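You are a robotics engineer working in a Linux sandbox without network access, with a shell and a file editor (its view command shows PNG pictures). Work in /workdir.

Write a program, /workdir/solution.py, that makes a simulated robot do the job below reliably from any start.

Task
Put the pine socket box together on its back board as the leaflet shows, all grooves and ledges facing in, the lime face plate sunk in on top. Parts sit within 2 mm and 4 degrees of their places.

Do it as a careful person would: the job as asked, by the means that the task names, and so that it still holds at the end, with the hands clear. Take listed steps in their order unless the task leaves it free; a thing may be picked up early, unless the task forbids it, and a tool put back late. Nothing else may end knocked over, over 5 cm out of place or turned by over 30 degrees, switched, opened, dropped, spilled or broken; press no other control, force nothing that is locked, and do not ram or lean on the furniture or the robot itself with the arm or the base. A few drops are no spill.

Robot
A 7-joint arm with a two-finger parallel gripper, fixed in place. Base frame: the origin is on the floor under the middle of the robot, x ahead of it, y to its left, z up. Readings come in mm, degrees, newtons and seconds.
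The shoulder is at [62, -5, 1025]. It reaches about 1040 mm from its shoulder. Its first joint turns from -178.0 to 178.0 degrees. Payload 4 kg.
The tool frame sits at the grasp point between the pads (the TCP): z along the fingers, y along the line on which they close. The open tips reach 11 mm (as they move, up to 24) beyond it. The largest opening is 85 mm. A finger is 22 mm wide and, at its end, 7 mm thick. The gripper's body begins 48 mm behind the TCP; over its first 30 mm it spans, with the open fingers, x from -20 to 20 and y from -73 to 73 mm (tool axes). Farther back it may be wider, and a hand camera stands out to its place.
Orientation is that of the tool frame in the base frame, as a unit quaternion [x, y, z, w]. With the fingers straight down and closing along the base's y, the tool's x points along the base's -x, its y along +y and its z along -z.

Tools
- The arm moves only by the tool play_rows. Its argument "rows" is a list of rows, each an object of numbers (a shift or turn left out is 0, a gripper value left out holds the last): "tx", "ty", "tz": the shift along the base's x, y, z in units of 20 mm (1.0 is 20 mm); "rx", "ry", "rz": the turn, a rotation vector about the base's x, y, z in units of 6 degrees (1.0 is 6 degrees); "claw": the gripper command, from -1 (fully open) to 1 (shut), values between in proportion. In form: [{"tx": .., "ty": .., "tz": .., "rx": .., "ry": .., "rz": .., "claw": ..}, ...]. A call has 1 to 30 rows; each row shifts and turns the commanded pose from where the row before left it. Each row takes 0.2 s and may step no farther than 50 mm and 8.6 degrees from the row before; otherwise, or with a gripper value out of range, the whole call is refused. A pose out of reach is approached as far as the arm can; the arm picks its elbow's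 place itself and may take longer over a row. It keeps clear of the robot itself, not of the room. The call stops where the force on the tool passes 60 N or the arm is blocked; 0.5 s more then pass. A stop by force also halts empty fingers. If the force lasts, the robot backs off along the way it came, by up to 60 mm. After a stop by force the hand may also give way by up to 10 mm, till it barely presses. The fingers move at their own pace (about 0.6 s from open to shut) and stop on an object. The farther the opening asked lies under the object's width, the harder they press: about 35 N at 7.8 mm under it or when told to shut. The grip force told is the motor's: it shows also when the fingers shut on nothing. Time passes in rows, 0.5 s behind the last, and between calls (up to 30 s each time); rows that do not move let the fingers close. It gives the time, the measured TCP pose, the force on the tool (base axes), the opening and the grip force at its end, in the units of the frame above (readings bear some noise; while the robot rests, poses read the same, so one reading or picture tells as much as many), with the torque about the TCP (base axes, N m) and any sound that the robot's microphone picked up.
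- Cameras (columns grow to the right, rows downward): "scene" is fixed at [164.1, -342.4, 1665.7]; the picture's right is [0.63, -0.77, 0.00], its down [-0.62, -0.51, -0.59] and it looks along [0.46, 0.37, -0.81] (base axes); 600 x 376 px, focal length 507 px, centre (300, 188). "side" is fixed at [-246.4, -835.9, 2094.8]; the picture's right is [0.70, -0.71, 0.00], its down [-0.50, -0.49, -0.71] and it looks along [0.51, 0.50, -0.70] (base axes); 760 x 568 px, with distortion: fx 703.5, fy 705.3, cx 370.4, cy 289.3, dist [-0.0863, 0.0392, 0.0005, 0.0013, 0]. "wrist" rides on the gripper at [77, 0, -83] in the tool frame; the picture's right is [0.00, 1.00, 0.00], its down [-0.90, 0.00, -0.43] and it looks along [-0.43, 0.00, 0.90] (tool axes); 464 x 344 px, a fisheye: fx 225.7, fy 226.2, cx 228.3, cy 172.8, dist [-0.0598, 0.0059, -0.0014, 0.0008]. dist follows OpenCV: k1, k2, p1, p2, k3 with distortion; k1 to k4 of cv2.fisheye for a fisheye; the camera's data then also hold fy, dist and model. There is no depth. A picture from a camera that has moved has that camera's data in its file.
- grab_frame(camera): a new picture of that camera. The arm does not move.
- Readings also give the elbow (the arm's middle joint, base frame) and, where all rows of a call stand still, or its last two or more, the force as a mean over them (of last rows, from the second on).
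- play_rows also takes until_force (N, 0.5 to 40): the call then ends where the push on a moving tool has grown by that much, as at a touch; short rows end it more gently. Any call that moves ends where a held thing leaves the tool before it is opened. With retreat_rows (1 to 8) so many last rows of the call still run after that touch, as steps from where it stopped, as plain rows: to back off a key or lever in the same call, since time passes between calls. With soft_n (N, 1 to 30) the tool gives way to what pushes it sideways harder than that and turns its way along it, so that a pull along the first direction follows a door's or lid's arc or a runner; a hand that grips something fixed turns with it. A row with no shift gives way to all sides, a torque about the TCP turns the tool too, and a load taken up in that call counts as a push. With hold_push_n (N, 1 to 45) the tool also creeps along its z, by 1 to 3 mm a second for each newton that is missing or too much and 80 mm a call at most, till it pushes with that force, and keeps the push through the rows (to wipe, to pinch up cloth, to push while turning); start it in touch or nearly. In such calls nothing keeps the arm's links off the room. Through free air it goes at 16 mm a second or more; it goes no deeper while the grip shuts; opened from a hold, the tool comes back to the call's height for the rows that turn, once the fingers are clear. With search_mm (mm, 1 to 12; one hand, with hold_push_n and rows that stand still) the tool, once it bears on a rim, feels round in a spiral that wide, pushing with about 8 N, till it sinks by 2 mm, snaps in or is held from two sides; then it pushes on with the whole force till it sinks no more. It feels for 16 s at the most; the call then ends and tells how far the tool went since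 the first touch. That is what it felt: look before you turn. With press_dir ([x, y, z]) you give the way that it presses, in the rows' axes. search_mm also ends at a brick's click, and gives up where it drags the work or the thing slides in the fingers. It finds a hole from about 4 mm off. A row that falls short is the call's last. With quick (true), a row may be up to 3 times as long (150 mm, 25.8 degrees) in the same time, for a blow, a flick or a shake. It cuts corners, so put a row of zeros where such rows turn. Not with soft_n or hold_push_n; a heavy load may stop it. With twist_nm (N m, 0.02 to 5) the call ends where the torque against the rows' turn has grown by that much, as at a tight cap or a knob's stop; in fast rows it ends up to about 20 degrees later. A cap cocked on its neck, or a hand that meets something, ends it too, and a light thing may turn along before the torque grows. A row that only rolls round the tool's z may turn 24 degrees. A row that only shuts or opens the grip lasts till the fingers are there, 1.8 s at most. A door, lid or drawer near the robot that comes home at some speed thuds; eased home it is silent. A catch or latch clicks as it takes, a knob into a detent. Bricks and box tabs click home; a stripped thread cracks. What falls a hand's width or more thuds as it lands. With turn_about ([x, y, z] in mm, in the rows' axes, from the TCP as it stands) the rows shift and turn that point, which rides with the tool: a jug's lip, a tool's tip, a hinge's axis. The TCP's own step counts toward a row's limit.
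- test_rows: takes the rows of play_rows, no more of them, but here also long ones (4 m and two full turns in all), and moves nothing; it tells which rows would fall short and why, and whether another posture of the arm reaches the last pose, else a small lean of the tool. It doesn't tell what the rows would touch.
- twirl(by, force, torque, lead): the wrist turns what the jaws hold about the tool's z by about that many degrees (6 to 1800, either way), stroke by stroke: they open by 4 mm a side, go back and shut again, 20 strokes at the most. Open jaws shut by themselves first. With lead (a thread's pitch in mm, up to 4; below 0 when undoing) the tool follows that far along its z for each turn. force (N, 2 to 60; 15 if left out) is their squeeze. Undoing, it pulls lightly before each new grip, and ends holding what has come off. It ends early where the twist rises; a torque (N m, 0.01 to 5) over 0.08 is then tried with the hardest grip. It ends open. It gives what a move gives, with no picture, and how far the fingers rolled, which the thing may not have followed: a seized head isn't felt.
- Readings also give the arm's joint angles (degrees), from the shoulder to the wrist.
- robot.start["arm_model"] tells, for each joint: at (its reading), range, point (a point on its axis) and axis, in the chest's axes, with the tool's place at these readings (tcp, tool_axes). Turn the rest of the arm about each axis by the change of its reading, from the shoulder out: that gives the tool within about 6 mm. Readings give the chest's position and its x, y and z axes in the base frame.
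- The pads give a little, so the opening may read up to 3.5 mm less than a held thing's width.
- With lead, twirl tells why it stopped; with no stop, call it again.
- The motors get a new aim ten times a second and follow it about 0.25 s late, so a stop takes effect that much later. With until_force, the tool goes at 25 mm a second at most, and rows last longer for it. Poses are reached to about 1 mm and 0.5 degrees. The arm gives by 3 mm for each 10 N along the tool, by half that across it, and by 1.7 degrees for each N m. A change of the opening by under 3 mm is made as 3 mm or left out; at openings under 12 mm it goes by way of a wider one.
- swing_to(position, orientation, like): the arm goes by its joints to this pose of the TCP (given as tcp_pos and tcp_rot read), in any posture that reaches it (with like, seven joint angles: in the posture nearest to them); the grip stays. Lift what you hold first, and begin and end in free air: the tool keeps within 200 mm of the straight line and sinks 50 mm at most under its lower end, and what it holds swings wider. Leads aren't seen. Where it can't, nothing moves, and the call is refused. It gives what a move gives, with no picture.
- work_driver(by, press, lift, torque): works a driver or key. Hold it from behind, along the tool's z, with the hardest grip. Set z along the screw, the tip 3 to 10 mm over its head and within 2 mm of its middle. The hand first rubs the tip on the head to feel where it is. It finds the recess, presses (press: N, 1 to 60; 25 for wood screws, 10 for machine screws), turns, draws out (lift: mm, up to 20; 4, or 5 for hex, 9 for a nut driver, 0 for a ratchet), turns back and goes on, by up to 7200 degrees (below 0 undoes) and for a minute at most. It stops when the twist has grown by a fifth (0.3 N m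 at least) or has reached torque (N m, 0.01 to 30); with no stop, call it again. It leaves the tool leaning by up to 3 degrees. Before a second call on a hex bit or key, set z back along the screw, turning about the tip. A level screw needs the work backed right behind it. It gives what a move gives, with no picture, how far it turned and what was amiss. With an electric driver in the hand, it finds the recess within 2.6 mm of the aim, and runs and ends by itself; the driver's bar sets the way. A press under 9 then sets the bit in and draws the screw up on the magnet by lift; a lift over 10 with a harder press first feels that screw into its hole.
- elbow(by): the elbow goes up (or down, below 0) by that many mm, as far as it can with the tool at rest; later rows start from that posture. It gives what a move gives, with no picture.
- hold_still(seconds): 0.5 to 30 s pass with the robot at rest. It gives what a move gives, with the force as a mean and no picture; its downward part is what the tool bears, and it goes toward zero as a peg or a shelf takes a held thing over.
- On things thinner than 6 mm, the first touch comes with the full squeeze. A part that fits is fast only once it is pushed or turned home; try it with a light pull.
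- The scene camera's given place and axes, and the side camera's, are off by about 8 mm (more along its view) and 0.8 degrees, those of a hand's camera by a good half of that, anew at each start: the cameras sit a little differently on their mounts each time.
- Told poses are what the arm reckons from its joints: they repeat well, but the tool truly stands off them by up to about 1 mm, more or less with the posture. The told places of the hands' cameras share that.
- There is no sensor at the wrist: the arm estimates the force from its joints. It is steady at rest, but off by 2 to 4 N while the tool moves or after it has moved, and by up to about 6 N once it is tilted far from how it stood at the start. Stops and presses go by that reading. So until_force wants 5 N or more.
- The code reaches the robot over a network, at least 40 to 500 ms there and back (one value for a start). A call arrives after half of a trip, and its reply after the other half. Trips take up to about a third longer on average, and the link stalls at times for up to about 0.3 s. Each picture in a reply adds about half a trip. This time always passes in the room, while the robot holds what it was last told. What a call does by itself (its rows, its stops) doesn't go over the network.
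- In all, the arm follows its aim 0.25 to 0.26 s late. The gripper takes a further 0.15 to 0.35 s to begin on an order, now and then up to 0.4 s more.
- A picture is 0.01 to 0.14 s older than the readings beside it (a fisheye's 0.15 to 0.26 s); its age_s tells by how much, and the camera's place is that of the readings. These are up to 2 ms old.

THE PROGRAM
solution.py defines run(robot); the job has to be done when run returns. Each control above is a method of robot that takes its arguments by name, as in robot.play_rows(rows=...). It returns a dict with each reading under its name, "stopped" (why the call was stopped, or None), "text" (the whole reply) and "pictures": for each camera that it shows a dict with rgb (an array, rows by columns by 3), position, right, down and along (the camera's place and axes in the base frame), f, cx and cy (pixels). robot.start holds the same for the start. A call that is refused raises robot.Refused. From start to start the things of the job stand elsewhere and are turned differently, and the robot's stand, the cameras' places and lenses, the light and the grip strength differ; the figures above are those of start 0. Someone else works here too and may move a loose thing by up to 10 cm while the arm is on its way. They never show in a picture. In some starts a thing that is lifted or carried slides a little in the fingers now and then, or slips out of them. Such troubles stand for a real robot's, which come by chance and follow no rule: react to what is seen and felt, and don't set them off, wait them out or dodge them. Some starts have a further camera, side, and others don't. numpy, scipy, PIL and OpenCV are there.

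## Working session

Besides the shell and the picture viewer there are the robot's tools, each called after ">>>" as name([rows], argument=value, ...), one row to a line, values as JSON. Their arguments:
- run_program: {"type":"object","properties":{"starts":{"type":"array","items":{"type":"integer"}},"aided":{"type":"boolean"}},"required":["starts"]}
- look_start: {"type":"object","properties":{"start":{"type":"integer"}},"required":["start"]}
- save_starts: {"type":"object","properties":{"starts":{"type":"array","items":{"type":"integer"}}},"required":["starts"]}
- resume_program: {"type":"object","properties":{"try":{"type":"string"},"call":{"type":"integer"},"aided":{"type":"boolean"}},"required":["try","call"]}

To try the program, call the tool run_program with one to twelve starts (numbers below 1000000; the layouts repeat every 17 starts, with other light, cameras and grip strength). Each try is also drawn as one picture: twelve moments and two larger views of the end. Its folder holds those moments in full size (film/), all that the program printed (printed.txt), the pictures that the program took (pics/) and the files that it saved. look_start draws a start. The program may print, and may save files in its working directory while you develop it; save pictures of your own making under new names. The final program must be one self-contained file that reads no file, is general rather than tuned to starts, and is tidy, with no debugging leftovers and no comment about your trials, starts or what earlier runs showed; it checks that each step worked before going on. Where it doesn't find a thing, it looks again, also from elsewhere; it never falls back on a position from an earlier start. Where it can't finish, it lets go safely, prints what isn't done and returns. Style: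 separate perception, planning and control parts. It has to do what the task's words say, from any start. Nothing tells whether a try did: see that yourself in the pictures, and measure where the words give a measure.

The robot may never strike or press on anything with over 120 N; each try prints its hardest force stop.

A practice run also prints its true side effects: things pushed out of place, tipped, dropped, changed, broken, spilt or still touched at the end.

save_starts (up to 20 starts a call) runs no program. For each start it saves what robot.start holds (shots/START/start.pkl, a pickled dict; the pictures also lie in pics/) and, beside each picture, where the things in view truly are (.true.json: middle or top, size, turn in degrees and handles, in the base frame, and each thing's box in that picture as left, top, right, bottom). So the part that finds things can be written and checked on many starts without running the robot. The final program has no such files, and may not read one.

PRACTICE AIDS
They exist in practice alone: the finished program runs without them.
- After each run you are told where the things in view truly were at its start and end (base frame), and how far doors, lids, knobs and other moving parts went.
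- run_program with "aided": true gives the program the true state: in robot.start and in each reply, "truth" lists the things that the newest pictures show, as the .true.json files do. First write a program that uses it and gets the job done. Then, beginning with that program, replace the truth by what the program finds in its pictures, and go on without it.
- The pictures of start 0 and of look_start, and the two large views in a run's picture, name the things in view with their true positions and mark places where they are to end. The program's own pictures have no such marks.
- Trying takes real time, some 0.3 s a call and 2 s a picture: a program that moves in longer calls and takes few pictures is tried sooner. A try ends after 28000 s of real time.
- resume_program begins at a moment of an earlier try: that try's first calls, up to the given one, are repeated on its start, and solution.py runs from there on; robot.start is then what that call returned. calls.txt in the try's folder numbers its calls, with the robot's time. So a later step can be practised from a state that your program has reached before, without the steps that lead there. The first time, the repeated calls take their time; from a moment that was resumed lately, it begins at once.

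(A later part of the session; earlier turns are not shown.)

```bash
cd /workdir && python3 - <<'E'
import glob,cv2,numpy as np
ims=[]
for s in range(139,151):
    f=sorted(glob.glob(f'runs/040_start{s}/pics/*wrist*.png'),key=lambda p:int(p.split('/')[-1].split('_')[0]))[-1]
    im=cv2.imread(f); im=im[10:230,40:424].copy()
    cv2.putText(im,str(s),(4,16),0,0.6,(0,255,255),2); ims.append(im)
cv2.imwrite('tmp/a.png',np.vstack([np.hstack(ims[i:i+4]) for i in (0,4,8)]))
E
sed -n 420,900p solution.py
```

```text
        return free


def sample(image, pixels, interpolation=cv2.INTER_LINEAR):
    pixels = pixels.astype(np.float32)
    return cv2.remap(image, pixels[..., 0], pixels[..., 1], interpolation)


class EdgeProbes:
    """Colour gradients across a shape's edges where one view should show them."""

    STEP = 0.25

    def __init__(self, view, shape, T, others, reach):
        self.view = view
        to_camera = inv(view.camera) @ T
        points, directions = shape.outline(inv(to_camera)[:3, 3])
        pixels = view.project(apply(to_camera, points))
        tangents = view.project(apply(to_camera, points + directions)) - pixels
        keep = view.inside(pixels, 4) & (norm(tangents, axis=1) > 0.15) & view.unblocked(apply(T, points), others)
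        self.points, self.pixels, tangents = points[keep], pixels[keep], unit(tangents[keep])
        self.normals = tangents[:, ::-1] * [1, -1]
        self.offsets = np.arange(-reach - 1, reach + 1.01, self.STEP)
        self.strength = np.zeros((len(self.points), len(self.offsets)))
        if keep.any():
            lines = self.pixels[:, None] + self.offsets[None, :, None] * self.normals[:, None]
            colours = sum(sample(view.image, lines + k * tangents[:, None], cv2.INTER_CUBIC) for k in (-1, 0, 1)) / 3
            slope = ndimage.gaussian_filter1d(colours, 2, axis=1, order=1, mode="nearest") / self.STEP
            self.strength = norm(slope, axis=2) * view.inside(lines, 2)

    def moved(self, to_camera):
        """How far each edge point moves along its normal at another camera-from-part pose."""
        return ((self.view.project(apply(to_camera, self.points)) - self.pixels) * self.normals).sum(1)

    def nearest(self, reach):
        """Offset and strength of the likeliest edge on each probe."""
        g, rows = self.strength, np.arange(len(self.points))
        peak = np.zeros(g.shape, bool)
        peak[:, 3:-3] = (g[:, 3:-3] > g[:, 2:-4]) & (g[:, 3:-3] >= g[:, 4:-2])
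        merit = peak * np.sqrt(g) * np.exp(-0.5 * (self.offsets / (0.8 * reach)) ** 2)
        best = np.clip(merit.argmax(1), 1, len(self.offsets) - 2)
        before, top, after = g[rows, best - 1], g[rows, best], g[rows, best + 1]
        fine = np.clip(0.5 * (before - after) / np.minimum(before - 2 * top + after, -1e-6), -1, 1)
        return self.offsets[best] + self.STEP * fine, top * (merit[rows, best] > 0)


@dataclass
class Fit:
    pose: np.ndarray
    support: float  # share of the expected edge points that the pictures show
    count: int      # number of expected edge points


EDGE_FLOOR = 4.0


def adjust(probe, to_camera, sigma, reaches):
    """Robust Gauss-Newton on edge distances.

    probe(x, reach) makes the probes at the values x; to_camera(x, view) is the part's pose in that camera.
    sigma is how far each value may be from zero.
    """
    x = np.zeros(len(sigma))
    for reach in reaches:
        rows, misses, strengths = [], [], []
        for probes in probe(x, reach):
            offset, strength = probes.nearest(reach)
            steps = x + 0.01 * np.eye(len(x))
            rows.append(np.column_stack([probes.moved(to_camera(s, probes.view)) / 0.01 for s in steps]))
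            misses.append(offset)
            strengths.append(strength)
        J, miss, strength = np.vstack(rows), np.concatenate(misses), np.concatenate(strengths)
        trust = np.minimum(strength / 20, 1) * (strength > EDGE_FLOOR) / 0.6 ** 2
        step = np.zeros(len(x))
        for _ in range(6):
            weight = trust / (1 + ((miss - J @ step) / max(0.35, reach / 4)) ** 2)
            normal = J.T @ (J * weight[:, None]) + np.diag(1 / np.square(sigma))
            step = np.linalg.solve(normal, J.T @ (weight * miss) - x / np.square(sigma))
        x = x + step
    agree = np.exp(-0.5 * ((miss - J @ step) / 0.7) ** 2) * np.clip(strength / EDGE_FLOOR - 0.5, 0, 1)
    return x, (float(agree.mean()) if len(agree) else 0.0), len(agree)


def search_pose(shape, T, views, span, others=()):
    """The best match on a grid of poses within +-span (a twist in the part's frame) round T."""
    axes = np.flatnonzero(span)
    for shrink in (1.0, 0.3):
        moves = []
        for view in views:
            probes = EdgeProbes(view, shape, T, others, 0)
            moves.append(np.column_stack([probes.moved(inv(view.camera) @ T @ twist(0.01 * np.eye(6)[a])) / 0.01
                                          for a in axes]))
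        if not sum(map(len, moves)):
            break
        extent = np.percentile(np.abs(np.vstack(moves)), 90, axis=0) * np.array(span)[axes] * shrink
        counts = np.clip(np.ceil(extent / 1.2), 1, 4 if len(axes) > 3 else 9).astype(int)
        grid = np.array(list(itertools.product(*[np.linspace(-1, 1, 2 * n + 1) for n in counts])))
        trials = grid * np.array(span)[axes] * shrink
        score = -0.03 * sum(map(len, moves)) * np.square(grid).mean(1)
        width = 1 + 2 * int(max(extent / counts) / 2 / EdgeProbes.STEP)
        for view, J in zip(views, moves):
            reach = int(min(extent.sum(), 45)) + 2
            probes = EdgeProbes(view, shape, T, others, reach)
            merit = ndimage.maximum_filter1d(probes.strength / (probes.strength + 15), width, axis=1)
            index = np.rint((trials @ J.T - probes.offsets[0]) / EdgeProbes.STEP).astype(int)
            score += merit[np.arange(len(J)), np.clip(index, 0, len(probes.offsets) - 1)].sum(1)
        best = np.zeros(6)
        best[axes] = trials[score.argmax()]
        T = T @ twist(best)
    return T


def fit_pose(shape, T, views, sigma, others=(), span=None):
    """Fit a shape to the views, starting at T; sigma and span are twists in the part's frame."""
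    start = T if span is None else search_pose(shape, T, views, span, others)
    x, support, count = adjust(
        lambda x, reach: [EdgeProbes(v, shape, start @ twist(x), others, reach) for v in views],
        lambda x, view: inv(view.camera) @ start @ twist(x), np.array(sigma, float), (3, 2, 1.5, 1.5))
    return Fit(start @ twist(x), support, count)


def calibrate(hand_eye, board, views, height_known):
    """Refine the hand camera's mount and the board's pose together from views at several turns of the hand.

    The board is first fitted in each view alone; how these fits differ gives a first value of the camera's shift.
    """
    hand_eye.solve()
    sigma = np.array([20, 20, 0.02 if height_known else 20, 0.02, 0.02, 5, 5, 5, 7, 0.8, 0.8, 0.8])
    fits = [fit_pose(BOARD, board, [view], (6, 6, 6, 1, 1, 2), span=(16, 16, 8, 0, 0, 2)) for view in views]
    weights = np.repeat([fit.support ** 6 for fit in fits], 3)
    design = np.vstack([np.c_[np.eye(3), -view.camera[:3, :3]] for view in views]) * weights[:, None]
    seen = np.concatenate([(fit.pose - board)[:3, 3] for fit in fits]) * weights
    shifts = np.linalg.solve(design.T @ design + np.diag(1 / np.square(sigma[[0, 1, 2, 6, 7, 8]])), design.T @ seen)
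    board = shifted(board, *shifts[:3]) @ pose(yaw=np.median([yaw_of(inv(board) @ fit.pose) for fit in fits]))
    before = hand_eye.correction @ pose(*shifts[3:])

    def probe(x, reach):
        hand_eye.correction = before @ twist(x[6:])
        return [EdgeProbes(v, BOARD, board @ twist(x[:6]), (), reach) for v in views]

    x, support, count = adjust(
        probe, lambda x, view: inv(view.uncorrected @ before @ twist(x[6:])) @ board @ twist(x[:6]),
        sigma, (6, 4, 3, 2, 2, 1.5, 1.5))
    hand_eye.correction = before @ twist(x[6:])
    return Fit(board @ twist(x[:6]), support, count)
# ======================================================================
# Perception: finding things on the table by colour and outline
# ======================================================================

GREEN, TAN, RED, LIME, WHITE, ANY = range(6)
WORKSPACE = (150, -900), (1150, 900)


def ramp(value, zero, one):
    return np.clip((value - zero) / (one - zero), 0, 1)


def colour_classes(image):
    """How much each pixel looks like the table, pale wood, red wood, the face plate and paper.

    The table's green serves as the white balance.
    """
    logs = np.log(image + 5)
    red, blue = logs[..., 0] - logs[..., 1], logs[..., 2] - logs[..., 1]
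    table = (red < -0.14) & (blue < -0.03) & (blue > -0.42) & (image[..., 1] > 30)
    level = 100.0
    if table.mean() > 0.02:
        red, blue = red - np.median(red[table]) - 0.26, blue - np.median(blue[table]) - 0.14
        level = np.median(image[..., 1][table])
    green = ramp(red, -0.07, -0.15) * ramp(blue, 0.0, -0.05) * ramp(blue, -0.55, -0.4)
    return np.dstack([
        green,
        ramp(red, -0.02, 0.08) * ramp(red, 0.42, 0.32) * ramp(blue, -0.08, -0.16),
        ramp(red, 0.24, 0.36),
        ramp(blue, -0.4, -0.6) * ramp(red, 0.1, 0.0),
        ramp(abs(red), 0.16, 0.1) * ramp(abs(blue + 0.04), 0.16, 0.1) * ramp(image[..., 1] / level, 1.3, 1.6),
        1 - green,
    ]).astype(np.float32)


class Overview:
    """Bird's-eye maps of the colour classes, made from several views."""

    def __init__(self, views, low, high, cell=2.0, others=()):
        self.views, self.cell, self.others = views, cell, others
        self.grid = np.dstack(np.meshgrid(*(np.arange(a, b, cell) for a, b in zip(low, high))))

    def layer(self, z):
        """On a level plane: the mean classes, the most green that any view shows, and the number of views."""
        points = np.dstack([self.grid, np.full(self.grid.shape[:2], z)])
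        coarse = points[1::3, 1::3]
        total, green, count = 0.0, 0.0, 0
        for view in self.views:
            pixels = view.pixels(points)
            free = view.unblocked(coarse.reshape(-1, 3), self.others).reshape(coarse.shape[:2])
            free = cv2.resize(free.astype(np.uint8), points.shape[1::-1], interpolation=cv2.INTER_NEAREST)
            seen = view.inside(pixels) & (free > 0)
            classes = sample(view.classes, pixels) * seen[..., None]
            total, green, count = total + classes, np.maximum(green, classes[..., GREEN]), count + seen
        return total / np.maximum(count, 1)[..., None], green, count

    def matches(self, heights, colour, inside, around, yaws):
        """Yields (score, pose), best first, where a stencil has the colour inside it and bare table around it.

        inside and around are masks at 1 mm a pixel, about their middle. The thing fills all the given heights.
        """
        classes, greens, counts = zip(*(self.layer(z) for z in heights))
        seen = (np.min(counts, 0) > 0).astype(np.float32)
        filled = np.prod([0.7 * c[..., colour] + 0.3 * c[..., ANY] for c in classes], 0) ** (2 / len(heights))
        bare = 0.2 + 0.8 * np.max(greens, 0)
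        side = 2 * int(norm(inside.shape) / self.cell / 2) + 1
        best, best_yaw = np.zeros(bare.shape), np.zeros(bare.shape)
        for yaw in yaws:
            turn = cv2.getRotationMatrix2D(tuple((np.array(inside.shape[::-1]) - 1) / 2), -yaw, 1 / self.cell)
            turn[:, 2] += (side - np.array(inside.shape[::-1])) / 2
            score = 1.0
            for layer, mask in ((filled, inside), (bare, around)):
                kernel = cv2.warpAffine(cv2.blur(mask.astype(np.float32), (2, 2)), turn, (side, side))
                total, share = (cv2.filter2D(values.astype(np.float32), -1, kernel / kernel.sum(),
                                             borderType=cv2.BORDER_CONSTANT) for values in (layer * seen, seen))
                score = score * total / np.maximum(0.9 * share + 0.1, 0.6)
            best_yaw[score > best] = yaw
            best = np.maximum(best, score)
        while best.max() > 0.15:
            cell = np.unravel_index(best.argmax(), best.shape)
            T = pose(*self.grid[cell], heights[0], best_yaw[cell])
            yield best[cell], T
            local = (self.grid - self.grid[cell]) @ T[:2, :2]
            best[np.all(abs(local) < np.array(inside.shape[::-1]) / 2, 2)] = 0


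def stencil(boxes, margin):
    """Masks of the boxes' footprint and of a band that runs round it at the margin."""
    half = np.ceil(np.abs(boxes).max(0)[[1, 3]] + margin + 6)
    x, y = np.meshgrid(*(np.arange(-h, h + 1) for h in half))
    inside = np.any([(x >= b[0]) & (x <= b[1]) & (y >= b[2]) & (y <= b[3]) for b in boxes], 0)
    distance = ndimage.distance_transform_edt(~inside)
    return inside, (distance > margin) & (distance <= margin + 5)


def table_height(views):
    """The height at which the views agree best on where the green top is."""
    overview = Overview(views, *WORKSPACE, 8.0)

    def agreement(z):
        classes, _, seen = overview.layer(z)
        green = classes[..., GREEN] * (seen > 1)
        return np.square(green).sum() / (green.sum() + 1)

    rough = max(np.arange(600.0, 881.0, 20.0), key=agreement)
    return max(rough + np.arange(-15.0, 16.0, 5.0), key=agreement)


def find_table(views, z):
    """The green top as (shape, pose), or None; its x runs away from the robot."""
    overview = Overview(views, *WORKSPACE, 4.0)
    green = ndimage.binary_opening(overview.layer(z)[0][..., GREEN] > 0.3, iterations=3)
    labels, count = ndimage.label(ndimage.binary_dilation(green, iterations=9))
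    if not count:
        return None
    cells = overview.grid[green & (labels == 1 + np.bincount(labels.ravel())[1:].argmax())]
    middle, _, yaw = cv2.minAreaRect(cells.astype(np.float32))
    T = pose(*middle, z, (yaw + 45) % 90 - 45)
    x, y = abs((cells - middle) @ T[:2, :2]).max(0)
    return Shape("table", [[-x, x, -y, y, -60, 0]]), T


def find_board(overview, z):
    """The pose of the board in its jig, on a table of about that height, or None."""
    for score, T in itertools.islice(overview.matches([z], ANY, *stencil(JIG.boxes, 3), range(0, 180, 2)), 1):
        T = search_pose(BOARD, shifted(T, z=5), overview.views, (8, 8, 14, 0, 0, 2))
        if score > 0.6:
            return fit_pose(BOARD, T, overview.views, (5, 5, 8, 0.05, 0.05, 3)).pose
    return None


def find_leaflet(overview, z):
    """The poses of the leaflet's face and of its back, from the foot of the white face; none if there is none."""
    x, y = np.meshgrid(np.arange(-230, 231), np.arange(-20, 21))
    paper = (abs(x) < 208) & (y > 2) & (y < 14)
    table = (abs(x) < 225) & (y < -4) & (y > -14) | (abs(x) > 216) & (abs(y) < 10)
    for score, foot in itertools.islice(overview.matches([z], WHITE, paper, table, range(0, 360, 2)), 1):
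        if score > 0.5:
            half = pose(z=LEAFLET.high[2])
            face = fit_pose(LEAFLET, foot @ pose(roll=-LEAFLET_LEAN) @ half, overview.views,
                            (5, 3, 0.3, 0.02, 0.02, 0.02), span=(8, 0, 0, 0, 0, 0)).pose
            return [face, face @ half @ pose(roll=2 * LEAFLET_LEAN) @ inv(half)]
    return []


def clearest(views, shape, T, others, count):
    """The views that show most of a thing, and from nearest."""
    points = apply(T, shape.filling)

    def worth(view):
        share = (view.inside(view.pixels(points)) & view.unblocked(points, others)).mean()
        return share / norm(view.camera[:3, 3] - T[:3, 3])

    return sorted(views, key=worth, reverse=True)[:count]


def likeness(kind, fit, views, others):
    """From 0 to 1: how well the outline and the colour in the views bear out a thing of this kind."""
    points, shares = apply(fit.pose, kind.shape.filling), []
    for view in views:
        pixels = view.pixels(points)
        seen = view.inside(pixels) & view.unblocked(points, others)
        shares.append(sample(view.classes, pixels[None])[0, seen, kind.colour])
    shares = np.concatenate(shares)
    if len(shares) < 0.25 * len(points) or fit.count < 12:
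        return 0.0
    return fit.support * min(1.0, shares.mean() / 0.7)


def fit_lying(kind, T, views, others, span=5.0):
    """Fit a thing near T. If it lies level, it can only shift sideways and turn about the vertical."""
    turn = np.degrees(span / max(kind.shape.high))
    if face_of(T) is None:
        return fit_pose(kind.shape, T, views, (3, 3, 3, 3, 3, 3), others, span=(span, span, span, 0, 0, 0))
    upward = np.round(abs(T[2, :3]))
    fit = fit_pose(kind.shape, T, views, np.r_[np.where(upward, 0.3, 4), np.where(upward, 5, 0.02)], others,
                   np.r_[span * (1 - upward), turn * upward])
    return Fit(at_height(fit.pose, T[2, 3]), fit.support, fit.count)


def best_fit(kind, T, views, others, turns=(), span=5.0):
    """(likeness, pose) of a thing near T, which may also be shifted along its length or turned by one of turns."""
    def trial(start, reach):
        fit = fit_lying(kind, start, views, others, reach)
        return likeness(kind, fit, views, others), fit.pose

    best = trial(T, span)
    shifts = [pose(x) for x in (-24, -12, 12, 24)] if kind.shape is SIDE and abs(T[2, 0]) < 0.7 else []
    for moves, reach, lead in ((turns, 2.0, 0.0), (shifts, 6.5, 0.02), (turns if shifts else (), 2.0, 0.0)):
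        rival = max((trial(best[1] @ move, reach) for move in moves), key=lambda match: match[0], default=best)
        best = rival if rival[0] > best[0] + lead else best
    return best


def find_things(kind, rest, views, region, others, count, turns=()):
    """(likeness, pose) of things of a kind, best first, apart from each other and from the other things.

    rest is the pose in which such a thing would lie over the origin.
    """
    boxes = turned(kind.shape.boxes, rest)
    top, bottom = boxes[:, 5].max(), boxes[:, 4].min()
    overview = Overview(views, *region, others=others)
    yaws = np.arange(0, 180, np.clip(200 / boxes[:, :4].max(), 2, 10))
    proposals = overview.matches([top - 1, (top + 3 * bottom) / 4], kind.colour, *stencil(boxes, 2.5), yaws)
    found = []
    for _, T in itertools.islice(proposals, count + 2):
        T = at_height(T, 0) @ rest
        found.append(best_fit(kind, T, clearest(views, kind.shape, T, others, 4), others, turns, 7.0))
    taken, kept = [(shape.hull, T) for shape, T in others if shape not in (PLATE_REST, JIG)], []
    for score, T in sorted(found, key=lambda match: -match[0]):
        if Solids([(kind.shape.hull, T)]).gap_to(Solids(taken)) > -3:
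            taken.append((kind.shape.hull, T))
            kept.append((score, T))
    return kept


# ======================================================================
# Perception: finding a thing that has fallen, however it lies
# ======================================================================

def edge_layers(image, faint, clear):
    """How clearly each pixel lies on an edge, in one layer for each of eight directions."""
    slope = (cv2.Sobel(image, -1, 1, 0) + 1j * cv2.Sobel(image, -1, 0, 1)) / 8
    doubled = np.square(slope).sum(2, keepdims=True)
    aligned = (-doubled * np.exp(-0.25j * np.pi * np.arange(8))).real / (abs(doubled) + 1e-6)
    return ramp(aligned, 0.3, 0.85) * ramp(np.sqrt(abs(doubled)), faint, clear)


class Novelty:
    """The edges in a view that border on one colour and that the known things don't account for.

    Its maps have half the picture's resolution.
    """

    def __init__(self, view, colour, others):
        self.view, self.eye = view, view.camera[:3, 3]
        rows, columns = np.array(view.image.shape[:2]) // 2
        pixels = 2 * np.indices((columns, rows)).T.reshape(-1, 2) + 0.5
        rays, depths = view.rays(pixels), []
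        for boxes, T in [(shape.boxes, T) for shape, T in others] + [(finger_shadow(view.gap), view.tool)]:
            enter, leave = crossings(boxes, apply(inv(T), self.eye)[None], rays @ T[:3, :3])
            depths.append(np.where((enter > 0) & (leave > enter), enter, 900).min(1))
        self.depth = (np.min(depths, 0) * view.inside(pixels)).reshape(rows, columns)
        busy = np.array([shape is LEAFLET for shape, _ in others] + [True])[np.argmin(depths, 0)]
        plain = ndimage.binary_erosion(~busy.reshape(rows, columns) & (self.depth % 900 > 0), iterations=2)

        known = edge_layers(np.dstack(np.gradient(self.depth)), 0.1, 0.3)
        for shape, T in others:
            probes = EdgeProbes(view, shape, T, others, 0)
            column, row = (probes.pixels / 2 + 0.25).astype(int).T
            marks = np.zeros(known.shape, bool)
            marks[row, column, self.layer(probes.normals[:, ::-1] * [1, -1])] = True
            known = np.maximum(known, ndimage.maximum_filter(marks, 3, mode="wrap"))
        self.open = (1 - known) * plain[..., None]
        self.colour = cv2.resize(view.classes[..., colour], (columns, rows), interpolation=cv2.INTER_AREA)
        edges = edge_layers(cv2.GaussianBlur(view.image, (0, 0), 0.7), 6, 22)[:2 * rows, :2 * columns]
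        self.edges = (edges.reshape(rows, 2, columns, 2, -1).mean((1, 3)) * self.open
                      * ndimage.maximum_filter(self.colour, 5)[..., None]).astype(np.float32)

    @staticmethod
    def layer(run):
        return np.rint(np.arctan2(run[..., 1], run[..., 0]) * 8 / np.pi).astype(int) % 8

    def spread(self, radius):
        """The edge maps, with each edge reaching about that many cells to its sides."""
        wide = ndimage.maximum_filter(self.edges, (2 * radius + 1, 2 * radius + 1, 1))
        return ndimage.gaussian_filter(wide, (0.6 * radius, 0.6 * radius, 0))

    def cells(self, points):
        """Row and column of some points, and whether nothing known hides them."""
        cell = np.clip(self.view.pixels(points) / 2 + 0.25, 0, np.array(self.depth.shape[::-1]) - 1).astype(int)
        row, column = cell[..., 1], cell[..., 0]
        return row, column, norm(points - self.eye, axis=-1) < self.depth[row, column] + 3

    def tally(self, shape, poses, edges):
        """For each pose, sums over the hull's silhouette and over the inside: borne out, in sight, and in all."""
        def placed(points):
            return np.einsum("nij,...j->n...i", poses[:, :3, :3], points) + poses[:, :3, 3].reshape(
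                -1, *[1] * (points.ndim - 1), 3)

        ribs, faces = shape.ribs
        eye = np.einsum("nji,nj->ni", poses[:, :3, :3], self.eye - poses[:, :3, 3])
        facing = np.hstack([eye < shape.low, eye > shape.high])
        points = placed(ribs)
        run = np.diff(self.view.pixels(points[:, :, ::3]), axis=2)
        weight = (facing[:, faces[:, 0]] ^ facing[:, faces[:, 1]])[..., None] * norm(run, axis=3) ** 0.7 * np.ones(4)
        row, column, free = self.cells(points)
        shown, telling = (layers[row, column, self.layer(run)] * free for layers in (edges, self.open))
        rim = [(weight * value).sum((1, 2)) for value in (shown, np.maximum(shown, telling), 1)]
        row, column, free = self.cells(placed(shape.filling[np.linspace(0, len(shape.filling) - 1, 14).astype(int)]))
        return np.array([rim, [(self.colour[row, column] * free).sum(1), free.sum(1), np.full(len(poses), 14)]])


class Hunt:
    """A random search, from coarse to fine, for the pose of a thing among the novel edges of some views."""

    def __init__(self, kind, views, others):
        self.shape, self.random = kind.shape, np.random.default_rng(0)
        self.novelties = [Novelty(view, kind.colour, others) for view in views]

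    def scores(self, poses, radius):
        maps, found = [novelty.spread(radius) for novelty in self.novelties], []
        for batch in np.array_split(poses, len(poses) // 2000 + 1):
            sums = sum(novelty.tally(self.shape, batch, edges) for novelty, edges in zip(self.novelties, maps))
            rim, inside = sums[:, 0] / (0.7 * sums[:, 1] + 0.3 * sums[:, 2])
            found.append((rim + 0.05) * inside)
        return np.concatenate(found)

    def scatter(self, point, radius, count):
        """Random poses over the table round a point, mostly where all views have novel edges; half of them level."""
        places = point + self.random.uniform([-radius, -radius, 1], [radius, radius, 80], (300000, 3))
        interest, witnesses = 0.0, 0.0
        for novelty in self.novelties:
            row, column, free = novelty.cells(places)
            near = ndimage.maximum_filter(novelty.edges.max(2), int(np.median(self.shape.size) * 0.7) + 1)
            interest, witnesses = interest + np.log(near[row, column] + 0.02) * free, witnesses + free
        chance = np.exp(4 * (interest - 0.5) / (witnesses + 0.5)) * (witnesses > 0) + 1e-12
        tilts = self.random.normal(size=(count, 3)) * [22, 22, 0] * self.random.choice([0, 0, 0.3, 1], (count, 1))
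        turns = (Rotation.from_rotvec(self.random.uniform(0, 180, (count, 1)) * UP, degrees=True)
                 * Rotation.from_rotvec(tilts, degrees=True))
        poses = np.array(FACES[:3])[self.random.integers(3, size=count)]
        poses[:, :3, :3] = turns.as_matrix() @ poses[:, :3, :3]
        poses[:, :3, 3] = self.random.choice(places, count, p=chance / chance.sum())
        return poses[poses[:, 2, 3] - abs(poses[:, 2, :3]) @ self.shape.high > point[2] - 8]

    def climb(self, poses, radius, keep):
        """The best of some poses, each improved by a few rounds of random steps."""
        poses = poses[np.argsort(-self.scores(poses, radius))[:keep]]
        levers = np.sqrt(self.shape.high @ self.shape.high - self.shape.high ** 2)
        for _ in range(4):
            moves = self.random.normal(size=(len(poses), 12, 6)) * (0.8 * radius + 0.8)
            moves *= self.random.choice([0, 0.5, 1.5], moves.shape)
            moves[:, 0] = 0
            steps = np.tile(np.eye(4), (moves.size // 6, 1, 1))
            steps[:, :3, :3] = Rotation.from_rotvec(moves.reshape(-1, 6)[:, 3:] / levers).as_matrix()
            steps[:, :3, 3] = moves.reshape(-1, 6)[:, :3]
```

View /workdir/tmp/a.png

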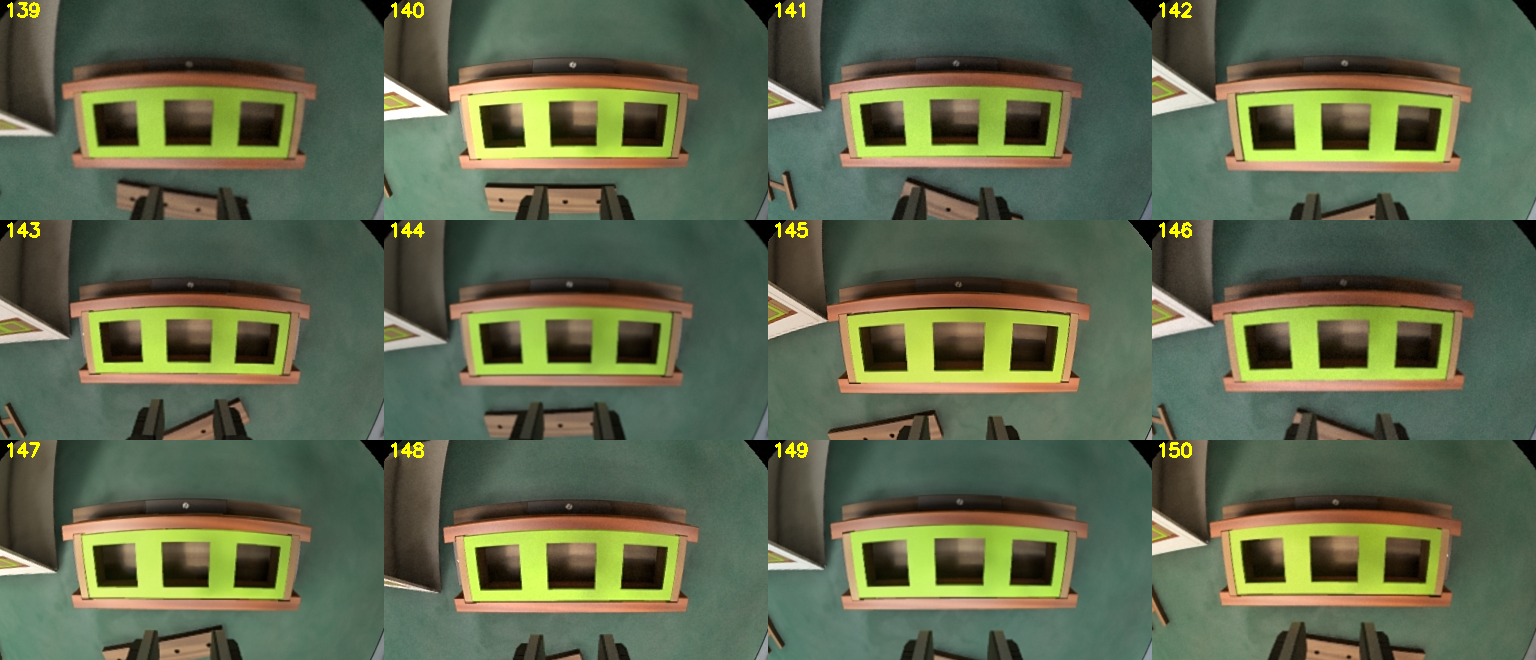

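```bash
cd /workdir && sed -n 900,1400p solution.py
```

```text
            steps[:, :3, 3] = moves.reshape(-1, 6)[:, :3]
            trials = poses[:, None] @ steps.reshape(-1, 12, 4, 4)
            scores = self.scores(trials.reshape(-1, 4, 4), radius).reshape(-1, 12)
            poses = trials[np.arange(len(poses)), scores.argmax(1)]
        return poses[np.argsort(-scores.max(1))]

    def proposals(self, point, radius, count):
        """Some different poses round a point on the table that the views suggest, best first."""
        poses, kept = self.scatter(point, radius, 30000), []
        for blur, keep in ((4, 200), (2, 80), (1, 40), (0, 30)):
            poses = self.climb(poses, blur, keep)
        for T in poses:
            if all(abs(apply(nearest_alike(T, other) - other, self.shape.corners)).max() > 8 for other in kept):
                kept.append(T)
        return kept[:count]


def at_rest(shape, T, supports):
    """A fitted pose put right by what it can stand on, and whether it neither hangs in the air nor is sunk in."""
    if isinstance(shape, Peg):
        axis = T[:3, 2] * np.copysign(1, T[2, 2])
        T = pose(*T[:3, 3], np.degrees(np.arctan2(axis[1], axis[0])), np.degrees(np.arccos(min(axis[2], 1))))
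    if abs(apply(levelled(T) - T, shape.corners)).max() < 1.8:
        level = levelled(T)
        bottom = apply(level, shape.corners)[:, 2].min()
        tops = supports.tops[Solids([(shape.hull, level)]).gaps_to(supports) < 4.5]
        T = next((shape.resting(level, top) for top in sorted(tops, key=lambda top: abs(top - bottom))
                  if abs(top - bottom) < 4.5), T)
    return T, abs(Solids([(shape.boxes, T)]).gap_to(supports)) < 3.5


def find_fallen(kind, views, others, point, radius, sockets):
    """(merit, pose) of the best match for a thing anywhere round a point on the table.

    sockets are the poses in which it could have sunk into other things. A large part may have shifted those that
    it fell on, so it need not seem to rest on them.
    """
    hunt, supports = Hunt(kind, views, others), Solids([(shape.boxes, T) for shape, T in others])
    matches = []
    for T in hunt.proposals(point, radius, 5):
        fits = [fit_pose(kind.shape, T @ turn, views, (3, 3, 3, 6, 6, 6), others, span=(3, 3, 3, 0, 0, 0))
                for turn in (HALF_TURNS if kind.handed else HALF_TURNS[:1])]
        fit = max(fits, key=lambda option: option.support)
        T, rests = at_rest(kind.shape, fit.pose, supports)
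        rests = rests or any(norm((T - socket)[:3, 3]) < 10 for socket in sockets)
        if rests or kind.shape is not DOWEL:
            matches.append((fit, T, 0.0 if rests else -0.12))
    for T in sockets:
        fit = fit_pose(kind.shape, shifted(T, z=kind.entry / 2), views, (1, 1, 2, 3, 3, 1), others,
                       span=(0, 0, kind.entry / 2 + 1, 0, 0, 0))
        matches.append((fit, fit.pose, 0.05))

    def merit(fit, T, lead):
        """Wood must also have an outline of its own, to be told from other wood."""
        novel = 1.0 if kind.colour == LIME else min(1, hunt.scores(T[None], 1)[0] / 0.3)
        return (likeness(kind, fit, views, others) + lead) * novel

    return max(((merit(*match), match[1]) for match in matches), key=lambda match: match[0], default=(0.0, None))


# ======================================================================
# Planning: the kit, the scene, and where the hand can go
# ======================================================================

LET_GO = 10.0  # how far the fingers open to let go of a part


@dataclass
class Grip:
    tool: np.ndarray   # the tool's pose in the part's frame
    width: float       # what the fingers close on
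    cost: float
    opening: float = 0.0
    low: bool = False  # whether the fingertips must reach right down to what the part lies on

    def __post_init__(self):
        self.opening = self.opening or self.width + (18 if self.width < 10 else 24 if self.width < 20 else 14)


@dataclass(eq=False)
class Kind:
    """One sort of part, and how it is held and mounted."""
    shape: Shape
    colour: int
    faces: list                                # the ways up in which it can lie on the table
    same: list                                 # the turns that leave it the same
    seats: list = field(default_factory=list)  # its places, in the board's frame
    entry: float = 0.0                         # how far over its seat it first meets the box
    grips: list = field(default_factory=list)

    @property
    def name(self):
        return self.shape.name

    @property
    def handed(self):
        """Whether it has a face that must look into the box."""
        return len(self.same) == 1


def top_grips(shape, width, depth, yaws, offsets, x=0.0, cost=0.0, **more):
    """Grips from above that reach that deep, shifted along the tool's x and pitched about the pads."""
    pads = shape.high[2] - depth / 2
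    return [Grip(tool_down(x, 0, pads, yaw) @ pose(offset, pitch=pitch) @ pose(z=depth / 2 - tip_reach(width)),
                 width, cost + 0.5 * rank + abs(pitch) / 10, **more)
            for yaw in yaws for rank, offset in enumerate(offsets) for pitch in (0, 8, -8, 16, -16, 25, -25)]


def side_grip(width, closing, approach, tip, cost, **more):
    """The grip that closes along one direction and comes along another, with the fingertips at tip."""
    T = np.eye(4)
    T[:3, :3] = np.column_stack([np.cross(closing, approach), closing, approach])
    T[:3, 3] = tip - tip_reach(width) * approach
    return Grip(T, width, cost, **more)


def turning_grips(shape):
    """Grips from all round and all along, with which a part that lies wrongly can be taken and stood up."""
    found = []
    for axis, sign, angle in itertools.product(range(3), (1, -1), np.arange(0, 360, 22.5)):
        closing = sign * np.eye(3)[axis]
        approach = np.roll(apply(pose(roll=angle), (0, 1, 0)), axis).round(6)
        depth = np.minimum(shape.high - 10, 0) if angle % 90 else np.minimum(shape.high - 2, 20 - shape.high)
        shares = (0, 0.4, -0.4, 0.75, -0.75) if abs(approach[0]) < 0.5 and axis else (0,)
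        for share, short in itertools.product(shares, (0, 4.5) if abs(approach[1]) == 1 else (0,)):
            tip = np.sign(approach) * (depth - short) + [share * shape.high[0], 0, 0]
            grip = side_grip(shape.size[axis], closing, approach, tip, 5 + angle % 45 / 20 + 3 * abs(share) + short)
            body = Solids([(hand_boxes(0)[:4], grip.tool)])
            if grip.width < 65 and body.gap_to(Solids([(shape.hull, pose())])) > 4:
                found.append(grip)
    return found


def dowel_grips():
    """From above; in a corner of the pads, to turn it upright; and, out of a tight spot, across or end to end."""
    down, across, along = np.eye(3)
    grips = []
    for sign, slant, corner, cost in ((1, 45, -4.8, 5), (-1, 45, -4.8, 5), (1, 38, -4.8, 5.6), (-1, 51, -4.8, 5.6),
                                      (1, 68, -20, 7), (-1, 68, -20, 7)):
        approach = apply(pose(pitch=-slant), -along)
        grips.append(side_grip(6, sign * across, approach, [2.6, 0, corner] + 11 * approach[::-1], cost, low=True))
    for opening, cost in ((24, 0), (13, 2)):
        grips += top_grips(DOWEL, 6, 15, [0], [0], cost=cost, opening=opening)
        grips += [side_grip(6, across, down, [2.6, 0, z], 3 + cost + abs(z) / 8, opening=opening, low=True)
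                  for z in (0, 12, -12, 20, -20)]
    for skew, aside in ((0, 0), (0, 9), (9, 7), (-9, 7), (20, 4), (-20, 4)):
        grips += [side_grip(30, apply(pose(roll=skew), along), down, [2.6, y, 0], 6 + abs(skew) / 8, opening=38,
                            low=True) for y in {aside, -aside}]
    return grips


def plate_grips():
    """By a bar between the windows; and, to get it out of a tight spot, by its long edges or by an end bar."""
    grips = top_grips(PLATE, 22, 7, [90, 270], [0], 30)
    for width, yaw, x, cost in ((22, 90, 30, 3), (59, 0, 0, 5), (59, 0, 50, 6), (10.5, 90, 84.25, 7)):
        grips += top_grips(PLATE, width, 3.6, [yaw, yaw + 180], [0], x, cost, low=True)
    return grips


BLOCKS = Kind(BLOCK, TAN, FACES[:1], HALF_TURNS[:2])
DOWELS = Kind(DOWEL, TAN, FACES[2:3], [T @ pose(yaw=yaw) for T in HALF_TURNS[::2] for yaw in range(0, 360, 30)],
              [pose(x, y, 6) for x, y in HOLES], 9, dowel_grips())
SIDES = Kind(SIDE, RED, FACES, [pose()], [pose(0, -33, 20, 180), pose(0, 33, 20)], 21,
             top_grips(SIDE, 14, 20, [0, 180], [15, 30, -10, -30]) + turning_grips(SIDE))
ENDS = Kind(END, TAN, FACES, [pose()], [pose(-92, 0, 20, 90), pose(92, 0, 20, -90)], 40,
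            top_grips(END, 12, 20, [0, 180], [0, 8, -8]) + turning_grips(END))
PLATES = Kind(PLATE, LIME, FACES[:1], HALF_TURNS, [pose(z=39)], 3, plate_grips())
STEPS = DOWELS, SIDES, ENDS, PLATES
BLOCK_HOLES = [pose(x, 0, 13) for x in (-60, -20, 20, 60)]


def corner_first(shape):
    """Poses, from its seat, that work a plate into its recess.

    One corner dips in and is pushed against both walls; then the far end and the far edge are laid down.
    """
    corner = pose(*shape.high[:2], shape.low[2])
    return [corner @ pose(x, y, z, 0, pitch, roll) @ inv(corner) for x, y, z, pitch, roll in (
        (-2.2, -2.2, 6.0, 2, -6), (-2.2, -2.2, 1.3, 2, -6), (1.4, 1.6, 1.3, 2, -6), (1.4, 1.6, 1.3, 0, -6),
        (0.0, 1.6, 1.3, 0, -4), (0.0, 1.6, 1.1, 0, 0), (0.0, 0.0, 1.1, 0, 0))]


@dataclass(eq=False)
class Thing:
    kind: Kind
    local: np.ndarray        # its pose on its carrier, or in the base frame if it has none
    carrier: object = None   # the board, the dowel block or the arm
    seat: int = None         # which of its kind's seats it sits in
    lost: bool = False       # whether it has to be looked for
    inspected: bool = False  # whether it is known which way it faces
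    misses: int = 0          # how often the fingers have missed it
    presses: int = 0         # how often it has been pressed home

    @property
    def pose(self):
        return self.local if self.carrier is None else self.carrier.pose @ self.local

    def put(self, local, carrier=None, seat=None):
        self.local, self.carrier, self.seat = local, carrier, seat


class Scene:
    """What is known of the table and of the things on it."""

    def __init__(self):
        self.table = None
        self.leaflet = []
        self.board = None
        self.plate_rest = None
        self.things = []

    @property
    def level(self):
        return self.table[1][2, 3]

    @property
    def region(self):
        corners = apply(self.table[1], self.table[0].corners)[:, :2]
        return corners.min(0) - 30, corners.max(0) + 30

    def enter(self, thing):
        """Add a thing that was found at the start, with what goes with it."""
        self.things.append(thing)
        if thing.kind is BLOCKS:
            self.things += [Thing(DOWELS, hole, thing) for hole in BLOCK_HOLES]
        if thing.kind is PLATES:
            self.plate_rest = PLATE_REST.resting(thing.pose, self.level)

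    def resting(self, kind, face):
        """The pose over the origin in which a thing lies that way up on the table, or the plate on its rest."""
        return kind.shape.resting(face, self.level + (PLATE_REST.size[2] if kind is PLATES else 0))

    def loose(self, kind):
        return [t for t in self.things if t.kind is kind and t.seat is None]

    def mounted(self):
        return [t for t in self.things if t.seat is not None]

    def empty_seats(self, kind):
        return sorted(set(range(len(kind.seats))) - {t.seat for t in self.things if t.kind is kind})

    def lost(self):
        return [t for t in self.things if t.lost]

    def neighbours(self, kind, point):
        """The loose things that one of this kind may have shifted or knocked over when it fell at a point."""
        things = self.loose(BLOCKS) if kind is DOWELS else self.loose(SIDES) + self.loose(ENDS)
        return [t for t in things
                if not t.lost and norm(t.pose[:2, 3] - point) < kind.shape.high[0] + t.kind.shape.high[0] + 20]

    def propped(self, thing):
        """Whether a loose thing rests on other things than the table."""
        return face_of(thing.pose) is None or apply(thing.pose, thing.kind.shape.corners)[:, 2].min() > self.level + 2

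    def sockets(self, thing):
        """The empty places that a loose thing of this kind could have dropped into."""
        places = [self.board.pose @ thing.kind.seats[seat] for seat in self.empty_seats(thing.kind)]
        if thing.kind is DOWELS:
            places += [t.pose @ hole for t in self.loose(BLOCKS) for hole in BLOCK_HOLES
                       if not any(other.local is hole for other in self.things)]
        return places

    def socketed(self, thing):
        """Whether a loose thing stands, or leans, in one of those places or on its rim."""
        return tilt_of(thing.pose) < 25 and any(norm((thing.pose - T)[:2, 3]) < 10 for T in self.sockets(thing))

    def seat_entered(self, thing):
        """The empty seat that a loose thing has entered, or None."""
        kind = thing.kind
        for seat, same in itertools.product(self.empty_seats(kind), kind.same):
            off = untwist(inv(self.board.pose @ kind.seats[seat]) @ thing.pose @ same)
            if norm(off[:2]) < 2.5 and off[2] < max(kind.entry - 3, 1.5) and norm(off[3:5 + (kind is not DOWELS)]) < 8:
                return seat
        return None

    def box(self, but=()):
        """The board with what is mounted on it, as one shape."""
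        return Group("box", [(BOARD, np.eye(4))] + [(t.kind.shape, t.local) for t in self.mounted() if t not in but])

    def bodies(self, but=()):
        """(shape, pose) of all that stands on the table, less the things given and what they carry."""
        found = [(LEAFLET, T) for T in self.leaflet]
        found += [(t.kind.shape, t.pose) for t in self.things if not (t.lost or t in but or t.carrier in but)]
        if self.board not in but:
            found += [(BOARD, self.board.pose), (JIG, self.board.pose)]
        if self.plate_rest is not None:
            found.append((PLATE_REST, self.plate_rest))
        return found

    def solids(self, but=(), more=()):
        """The things on the table as plain boxes, with some more (boxes, pose)."""
        return Solids([(shape.boxes if shape in (PLATE_REST, JIG) else shape.hull, T) for shape, T in self.bodies(but)]
                      + list(more))

    def obstacles(self, but=()):
        """All that the hand must keep off, with the wall behind the table and the room beyond its ends."""
        table, T = self.table
        x, y = table.high[:2]
        room = np.array([[x, x + 200, -y - 400, y + 400, -60, 900], [-x, x, y + 35, y + 400, -60, 280],
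                         [-x, x, -y - 400, -y - 35, -60, 280]])
        return self.solids(but, [(table.boxes, T), (room, T)])


@dataclass
class Transfer:
    """How to take a thing to a goal."""
    cost: float
    thing: Thing
    grip: Grip
    pick: np.ndarray   # the tool's pose when the fingers close
    same: np.ndarray   # the turn of the thing's frame, one that leaves it the same, in which the grip is meant
    goal: np.ndarray   # the pose of that frame at the end
    final: bool        # False if the goal is only a spot on the table, for a new grip

    def before(self, distance):
        """The tool's pose that far before the pick, on a way that runs down along the faces to be gripped."""
        closing = (self.thing.pose @ self.same @ self.grip.tool)[:3, 1]
        return shifted(self.pick, *(distance * unit(UP - closing * closing[2])))


class Planner:
    """Finds tool poses and ways between them that are in reach and clear of the scene."""

    HOVER = 65.0
    MARGIN = 18.0

    def __init__(self, start, scene):
        self.scene = scene
        model = start["arm_model"]
        joints = np.array(model["point"])
        self.base = joints[0, :2] + start["chest position"][:2]
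        self.shoulder = np.r_[self.base, joints[1, 2] + start["chest position"][2]]
        self.upper_arm, self.forearm = norm(joints[3] - joints[1]), norm(joints[5] - joints[3])
        self.hand_length = norm(joints[5] - model["tcp"])

    # ---- the arm's reach

    def wrist(self, T):
        return T[:3, 3] - self.hand_length * T[:3, 2] - self.shoulder

    def slack(self, T):
        """How much farther the arm could stretch at this pose."""
        return self.upper_arm + self.forearm - 9 - norm(self.wrist(T))

    def elbow(self, T):
        """Where the elbow is, from the shoulder, when it stands as high as it can."""
        wrist = self.wrist(T)
        along = min((self.upper_arm ** 2 - self.forearm ** 2 + wrist @ wrist) / (2 * norm(wrist)), self.upper_arm)
        out = unit(wrist)
        return along * out + np.sqrt(self.upper_arm ** 2 - along ** 2) * unit(UP - out * out[2])

    def posture(self, T):
        """With the elbow up: the upper arm's lean, the forearm's roll, the wrist's bend and the last joint's turn."""
        wrist, elbow = self.wrist(T), self.elbow(T)
        forearm, left = unit(wrist - elbow), unit(np.cross(UP, wrist))
        x, y, z = forearm @ T[:3, :3]
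        return np.degrees([np.arctan2(elbow[:2] @ unit(wrist[:2]), elbow[2]),
                           np.arctan2(T[:3, 2] @ left, T[:3, 2] @ np.cross(left, forearm)),
                           np.arccos(z), np.arctan2(y, x)])

    def strain(self, T):
        """A cost for nearing the arm's limits; infinite beyond them."""
        slack = self.slack(T)
        lean, roll, bend, turn = self.posture(T)
        if not 0 < slack < 440 or lean < 12 or abs(roll) > 90 or not 22 < bend < 110 or abs(turn) > 165:
            return np.inf
        excess = np.maximum([25 - slack, 20 - lean, abs(roll) - 65, 40 - bend, abs(turn) - 140], 0)
        return excess @ [0.1, 0.125, 0.08, 0.15, 0.05]

    def heading(self, T):
        """The tool's yaw, counted so that it runs on evenly over the range of the last joint."""
        near = np.degrees(np.arctan2(*self.wrist(T)[1::-1])) + 180 + self.posture(T)[3]
        return near + wrap(yaw_of(T) - near)

    def toward_base(self, T, distance):
        return shifted(T, *(distance * unit(self.base - T[:2, 3])))

    def pulled_in(self, T):
        for distance in range(0, 400, 10):
            if self.slack(self.toward_base(T, distance)) > 0:
                return self.toward_base(T, distance)
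        return T

    # ---- ways through free air

    def path(self, start, goal, step):
        """Poses along a straight line; the hand turns the way that keeps the last joint in its range."""
        yaw0, yaw1 = self.heading(start), self.heading(goal)
        lean0, lean1 = (untwist(pose(yaw=-yaw) @ T @ pose(pitch=180)) * [0, 0, 0, 1, 1, 1]
                        for yaw, T in ((yaw0, start), (yaw1, goal)))
        shift = goal[:3, 3] - start[:3, 3]
        count = int(np.ceil(max(norm(shift) / step, (abs(yaw1 - yaw0) + norm(lean1 - lean0)) / 8, 1)))
        return [pose(*(start[:3, 3] + t * shift), yaw0 + t * (yaw1 - yaw0))
                @ twist(lean0 + t * (lean1 - lean0)) @ pose(pitch=180) for t in np.arange(1, count + 1) / count]

    @staticmethod
    def clearance(poses, gap, obstacles, held=None):
        """The least gap between the obstacles and the hand, with what it holds, over some tool poses."""
        hand = hand_boxes(gap)
        return min(Solids([(hand, T)] + ([(held.kind.shape.hull, T @ held.local)] if held else [])).gap_to(obstacles)
                   for T in poses)

    def route(self, start, goal, gap, held=None):
        """Poses that lead up, across and down to the goal, or None.

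        Longer ways keep high enough for any part that may have been moved unseen.
        """
        obstacles = self.scene.obstacles(but=[held] if held else [])
        (table, top), distance = self.scene.table, norm((goal - start)[:2, 3])
        unseen = Solids([(table.boxes, shifted(top, z=30 if distance > 40 else -20))])
        floor = min(self.clearance([start, goal], gap, obstacles, held), 1) - 1
        if not held and distance < 8 and norm(untwist(inv(start) @ goal)[3:]) < 8:
            return self.path(start, goal, 20)
        step = 18 if held else 30
        best, least = None, np.inf
        for rise, pull in sorted(itertools.product((0, 25, 60, 120, 220), (0, 90, 200)), key=sum):
            if rise + pull >= least:
                break
            up, over = (self.pulled_in(at_height(T, max(start[2, 3], goal[2, 3]) + rise)) for T in (start, goal))
            stops = [up, self.toward_base(up, pull), self.toward_base(over, pull), over]
            across = [T for a, b in zip(stops, stops[1:]) if not np.allclose(a, b) for T in self.path(a, b, step)]
            path = self.path(start, up, 20) + across + self.path(over, goal, 20)
            room = min(self.clearance(across + [up], gap, solids, held) for solids in (obstacles, unseen))
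            cost = (rise + pull + 20 * max(0, self.MARGIN - room) + 300 * max(0, 8 - room)
                    + 150 * sum(np.isinf(self.strain(T)) for T in path))
            if cost < least and self.clearance(path, gap, obstacles, held) > floor:
                best, least = path, cost
        return best

    def viewpoint(self, points, offset, yaw, gap):
        """A free tool pose near that yaw, with the camera looking at the points from about that offset; or None."""
        options, middle = [], points.mean(0)
        outward = np.r_[unit(middle[:2] - self.base), 0]
        for turn, pitch in itertools.product(range(-180, 180, 30), (0, -20, 20, 40)):
            R = tool_down(0, 0, 0, yaw + turn) @ pose(pitch=pitch)
            for lift, pull in itertools.product((0, -40, 40, 100), (0, -50, 50, 120, 220)):
                eye = middle + offset + lift * UP - pull * outward
                x, y, z = ((points - eye) @ R[:3, :3]).T
                aside = np.degrees([np.arctan2(-x, z), np.arctan2(y, np.hypot(x, z))]).T - [10, 0]
                options.append((np.square(aside / [16, 35]).sum(1).max() + abs(turn) / 90 + abs(pitch) / 40
                                + (abs(lift) + abs(pull)) / 40, shifted(R, *(eye - apply(R, HAND_CAMERA)))))
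        obstacles = self.scene.obstacles()
        for cost, T in sorted(((cost + self.strain(T), T) for cost, T in options), key=lambda option: option[0]):
            if np.isfinite(cost) and self.clearance([T], gap, obstacles) > self.MARGIN:
                return T
        return None

    # ---- grips

    def station_cost(self, T, gap, rise, obstacles):
        """The cost of working at a tool pose and of coming down to it from that high."""
        if T[2, 2] > -0.6:
            return np.inf
        poses = [T, shifted(T, z=rise / 2), shifted(T, z=rise)]
        strain = max(map(self.strain, poses[::2]))
        room = self.clearance(poses, gap, obstacles) if np.isfinite(strain) else -np.inf
        if room < -0.8:
            return np.inf
        if room < 9 and self.scene.leaflet:
            strain += max(0, 9 - self.clearance(poses, gap, Solids([(LEAFLET.hull, at) for at in self.scene.leaflet])))
        return strain + max(0, 6 - room) / 2 + 2 * max(0, 1 - room)

    def placing(self, kind, grip, goal, obstacles):
        """(cost, pose) of the best way round to mount a part at the goal with this grip."""
        options = []
        for same in kind.same:
            T = goal @ same @ grip.tool
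            off_centre = norm((apply(T, HAND_CAMERA) - self.scene.board.pose[:3, 3])[:2])
            options.append((self.station_cost(T, grip.width + LET_GO, kind.entry + 30, obstacles) + off_centre / 100,
                            goal @ same))
        return min(options, key=lambda option: option[0])

    def picking(self, thing, grip, tool, obstacles):
        """(cost, tool pose, turn of the thing's frame) of the best way to take a thing with this grip.

        Where it can't be taken squarely, the hand leans and the closing pads right it.
        """
        pads = pose(z=tip_reach(0) - 10)
        for leans in ((0,), (10, -10), (18, -18)) if thing.kind.handed and grip.width < 20 else ((0,),):
            options = []
            for same, lean in itertools.product(thing.kind.same, leans):
                T = thing.pose @ same @ grip.tool @ pads @ pose(roll=lean) @ inv(pads)
                cost = self.station_cost(T, grip.opening, self.HOVER, obstacles) + 0.6 * abs(lean)
                change = norm(untwist(inv(tool) @ T)[3:]) if np.isfinite(cost) else 0
                options.append((cost + change / 400 + 0.3 * (change > 4), T, same))
            best = min(options, key=lambda option: option[0])
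            if np.isfinite(best[0]):
                break
        return best

    def transfer(self, thing, goal, tool):
        """The cheapest transfer of a thing straight to its seat, the tool being where it is; or None."""
        obstacles = self.scene.obstacles(but=[thing])
        best = None
        for grip in sorted(thing.kind.grips, key=lambda option: option.cost):
            if best and grip.cost >= best.cost:
                break
            place_cost, placed = self.placing(thing.kind, grip, goal, obstacles)
            if np.isfinite(place_cost):
                pick_cost, pick, same = self.picking(thing, grip, tool, obstacles)
                if grip.cost + pick_cost + place_cost < (best.cost if best else np.inf):
```

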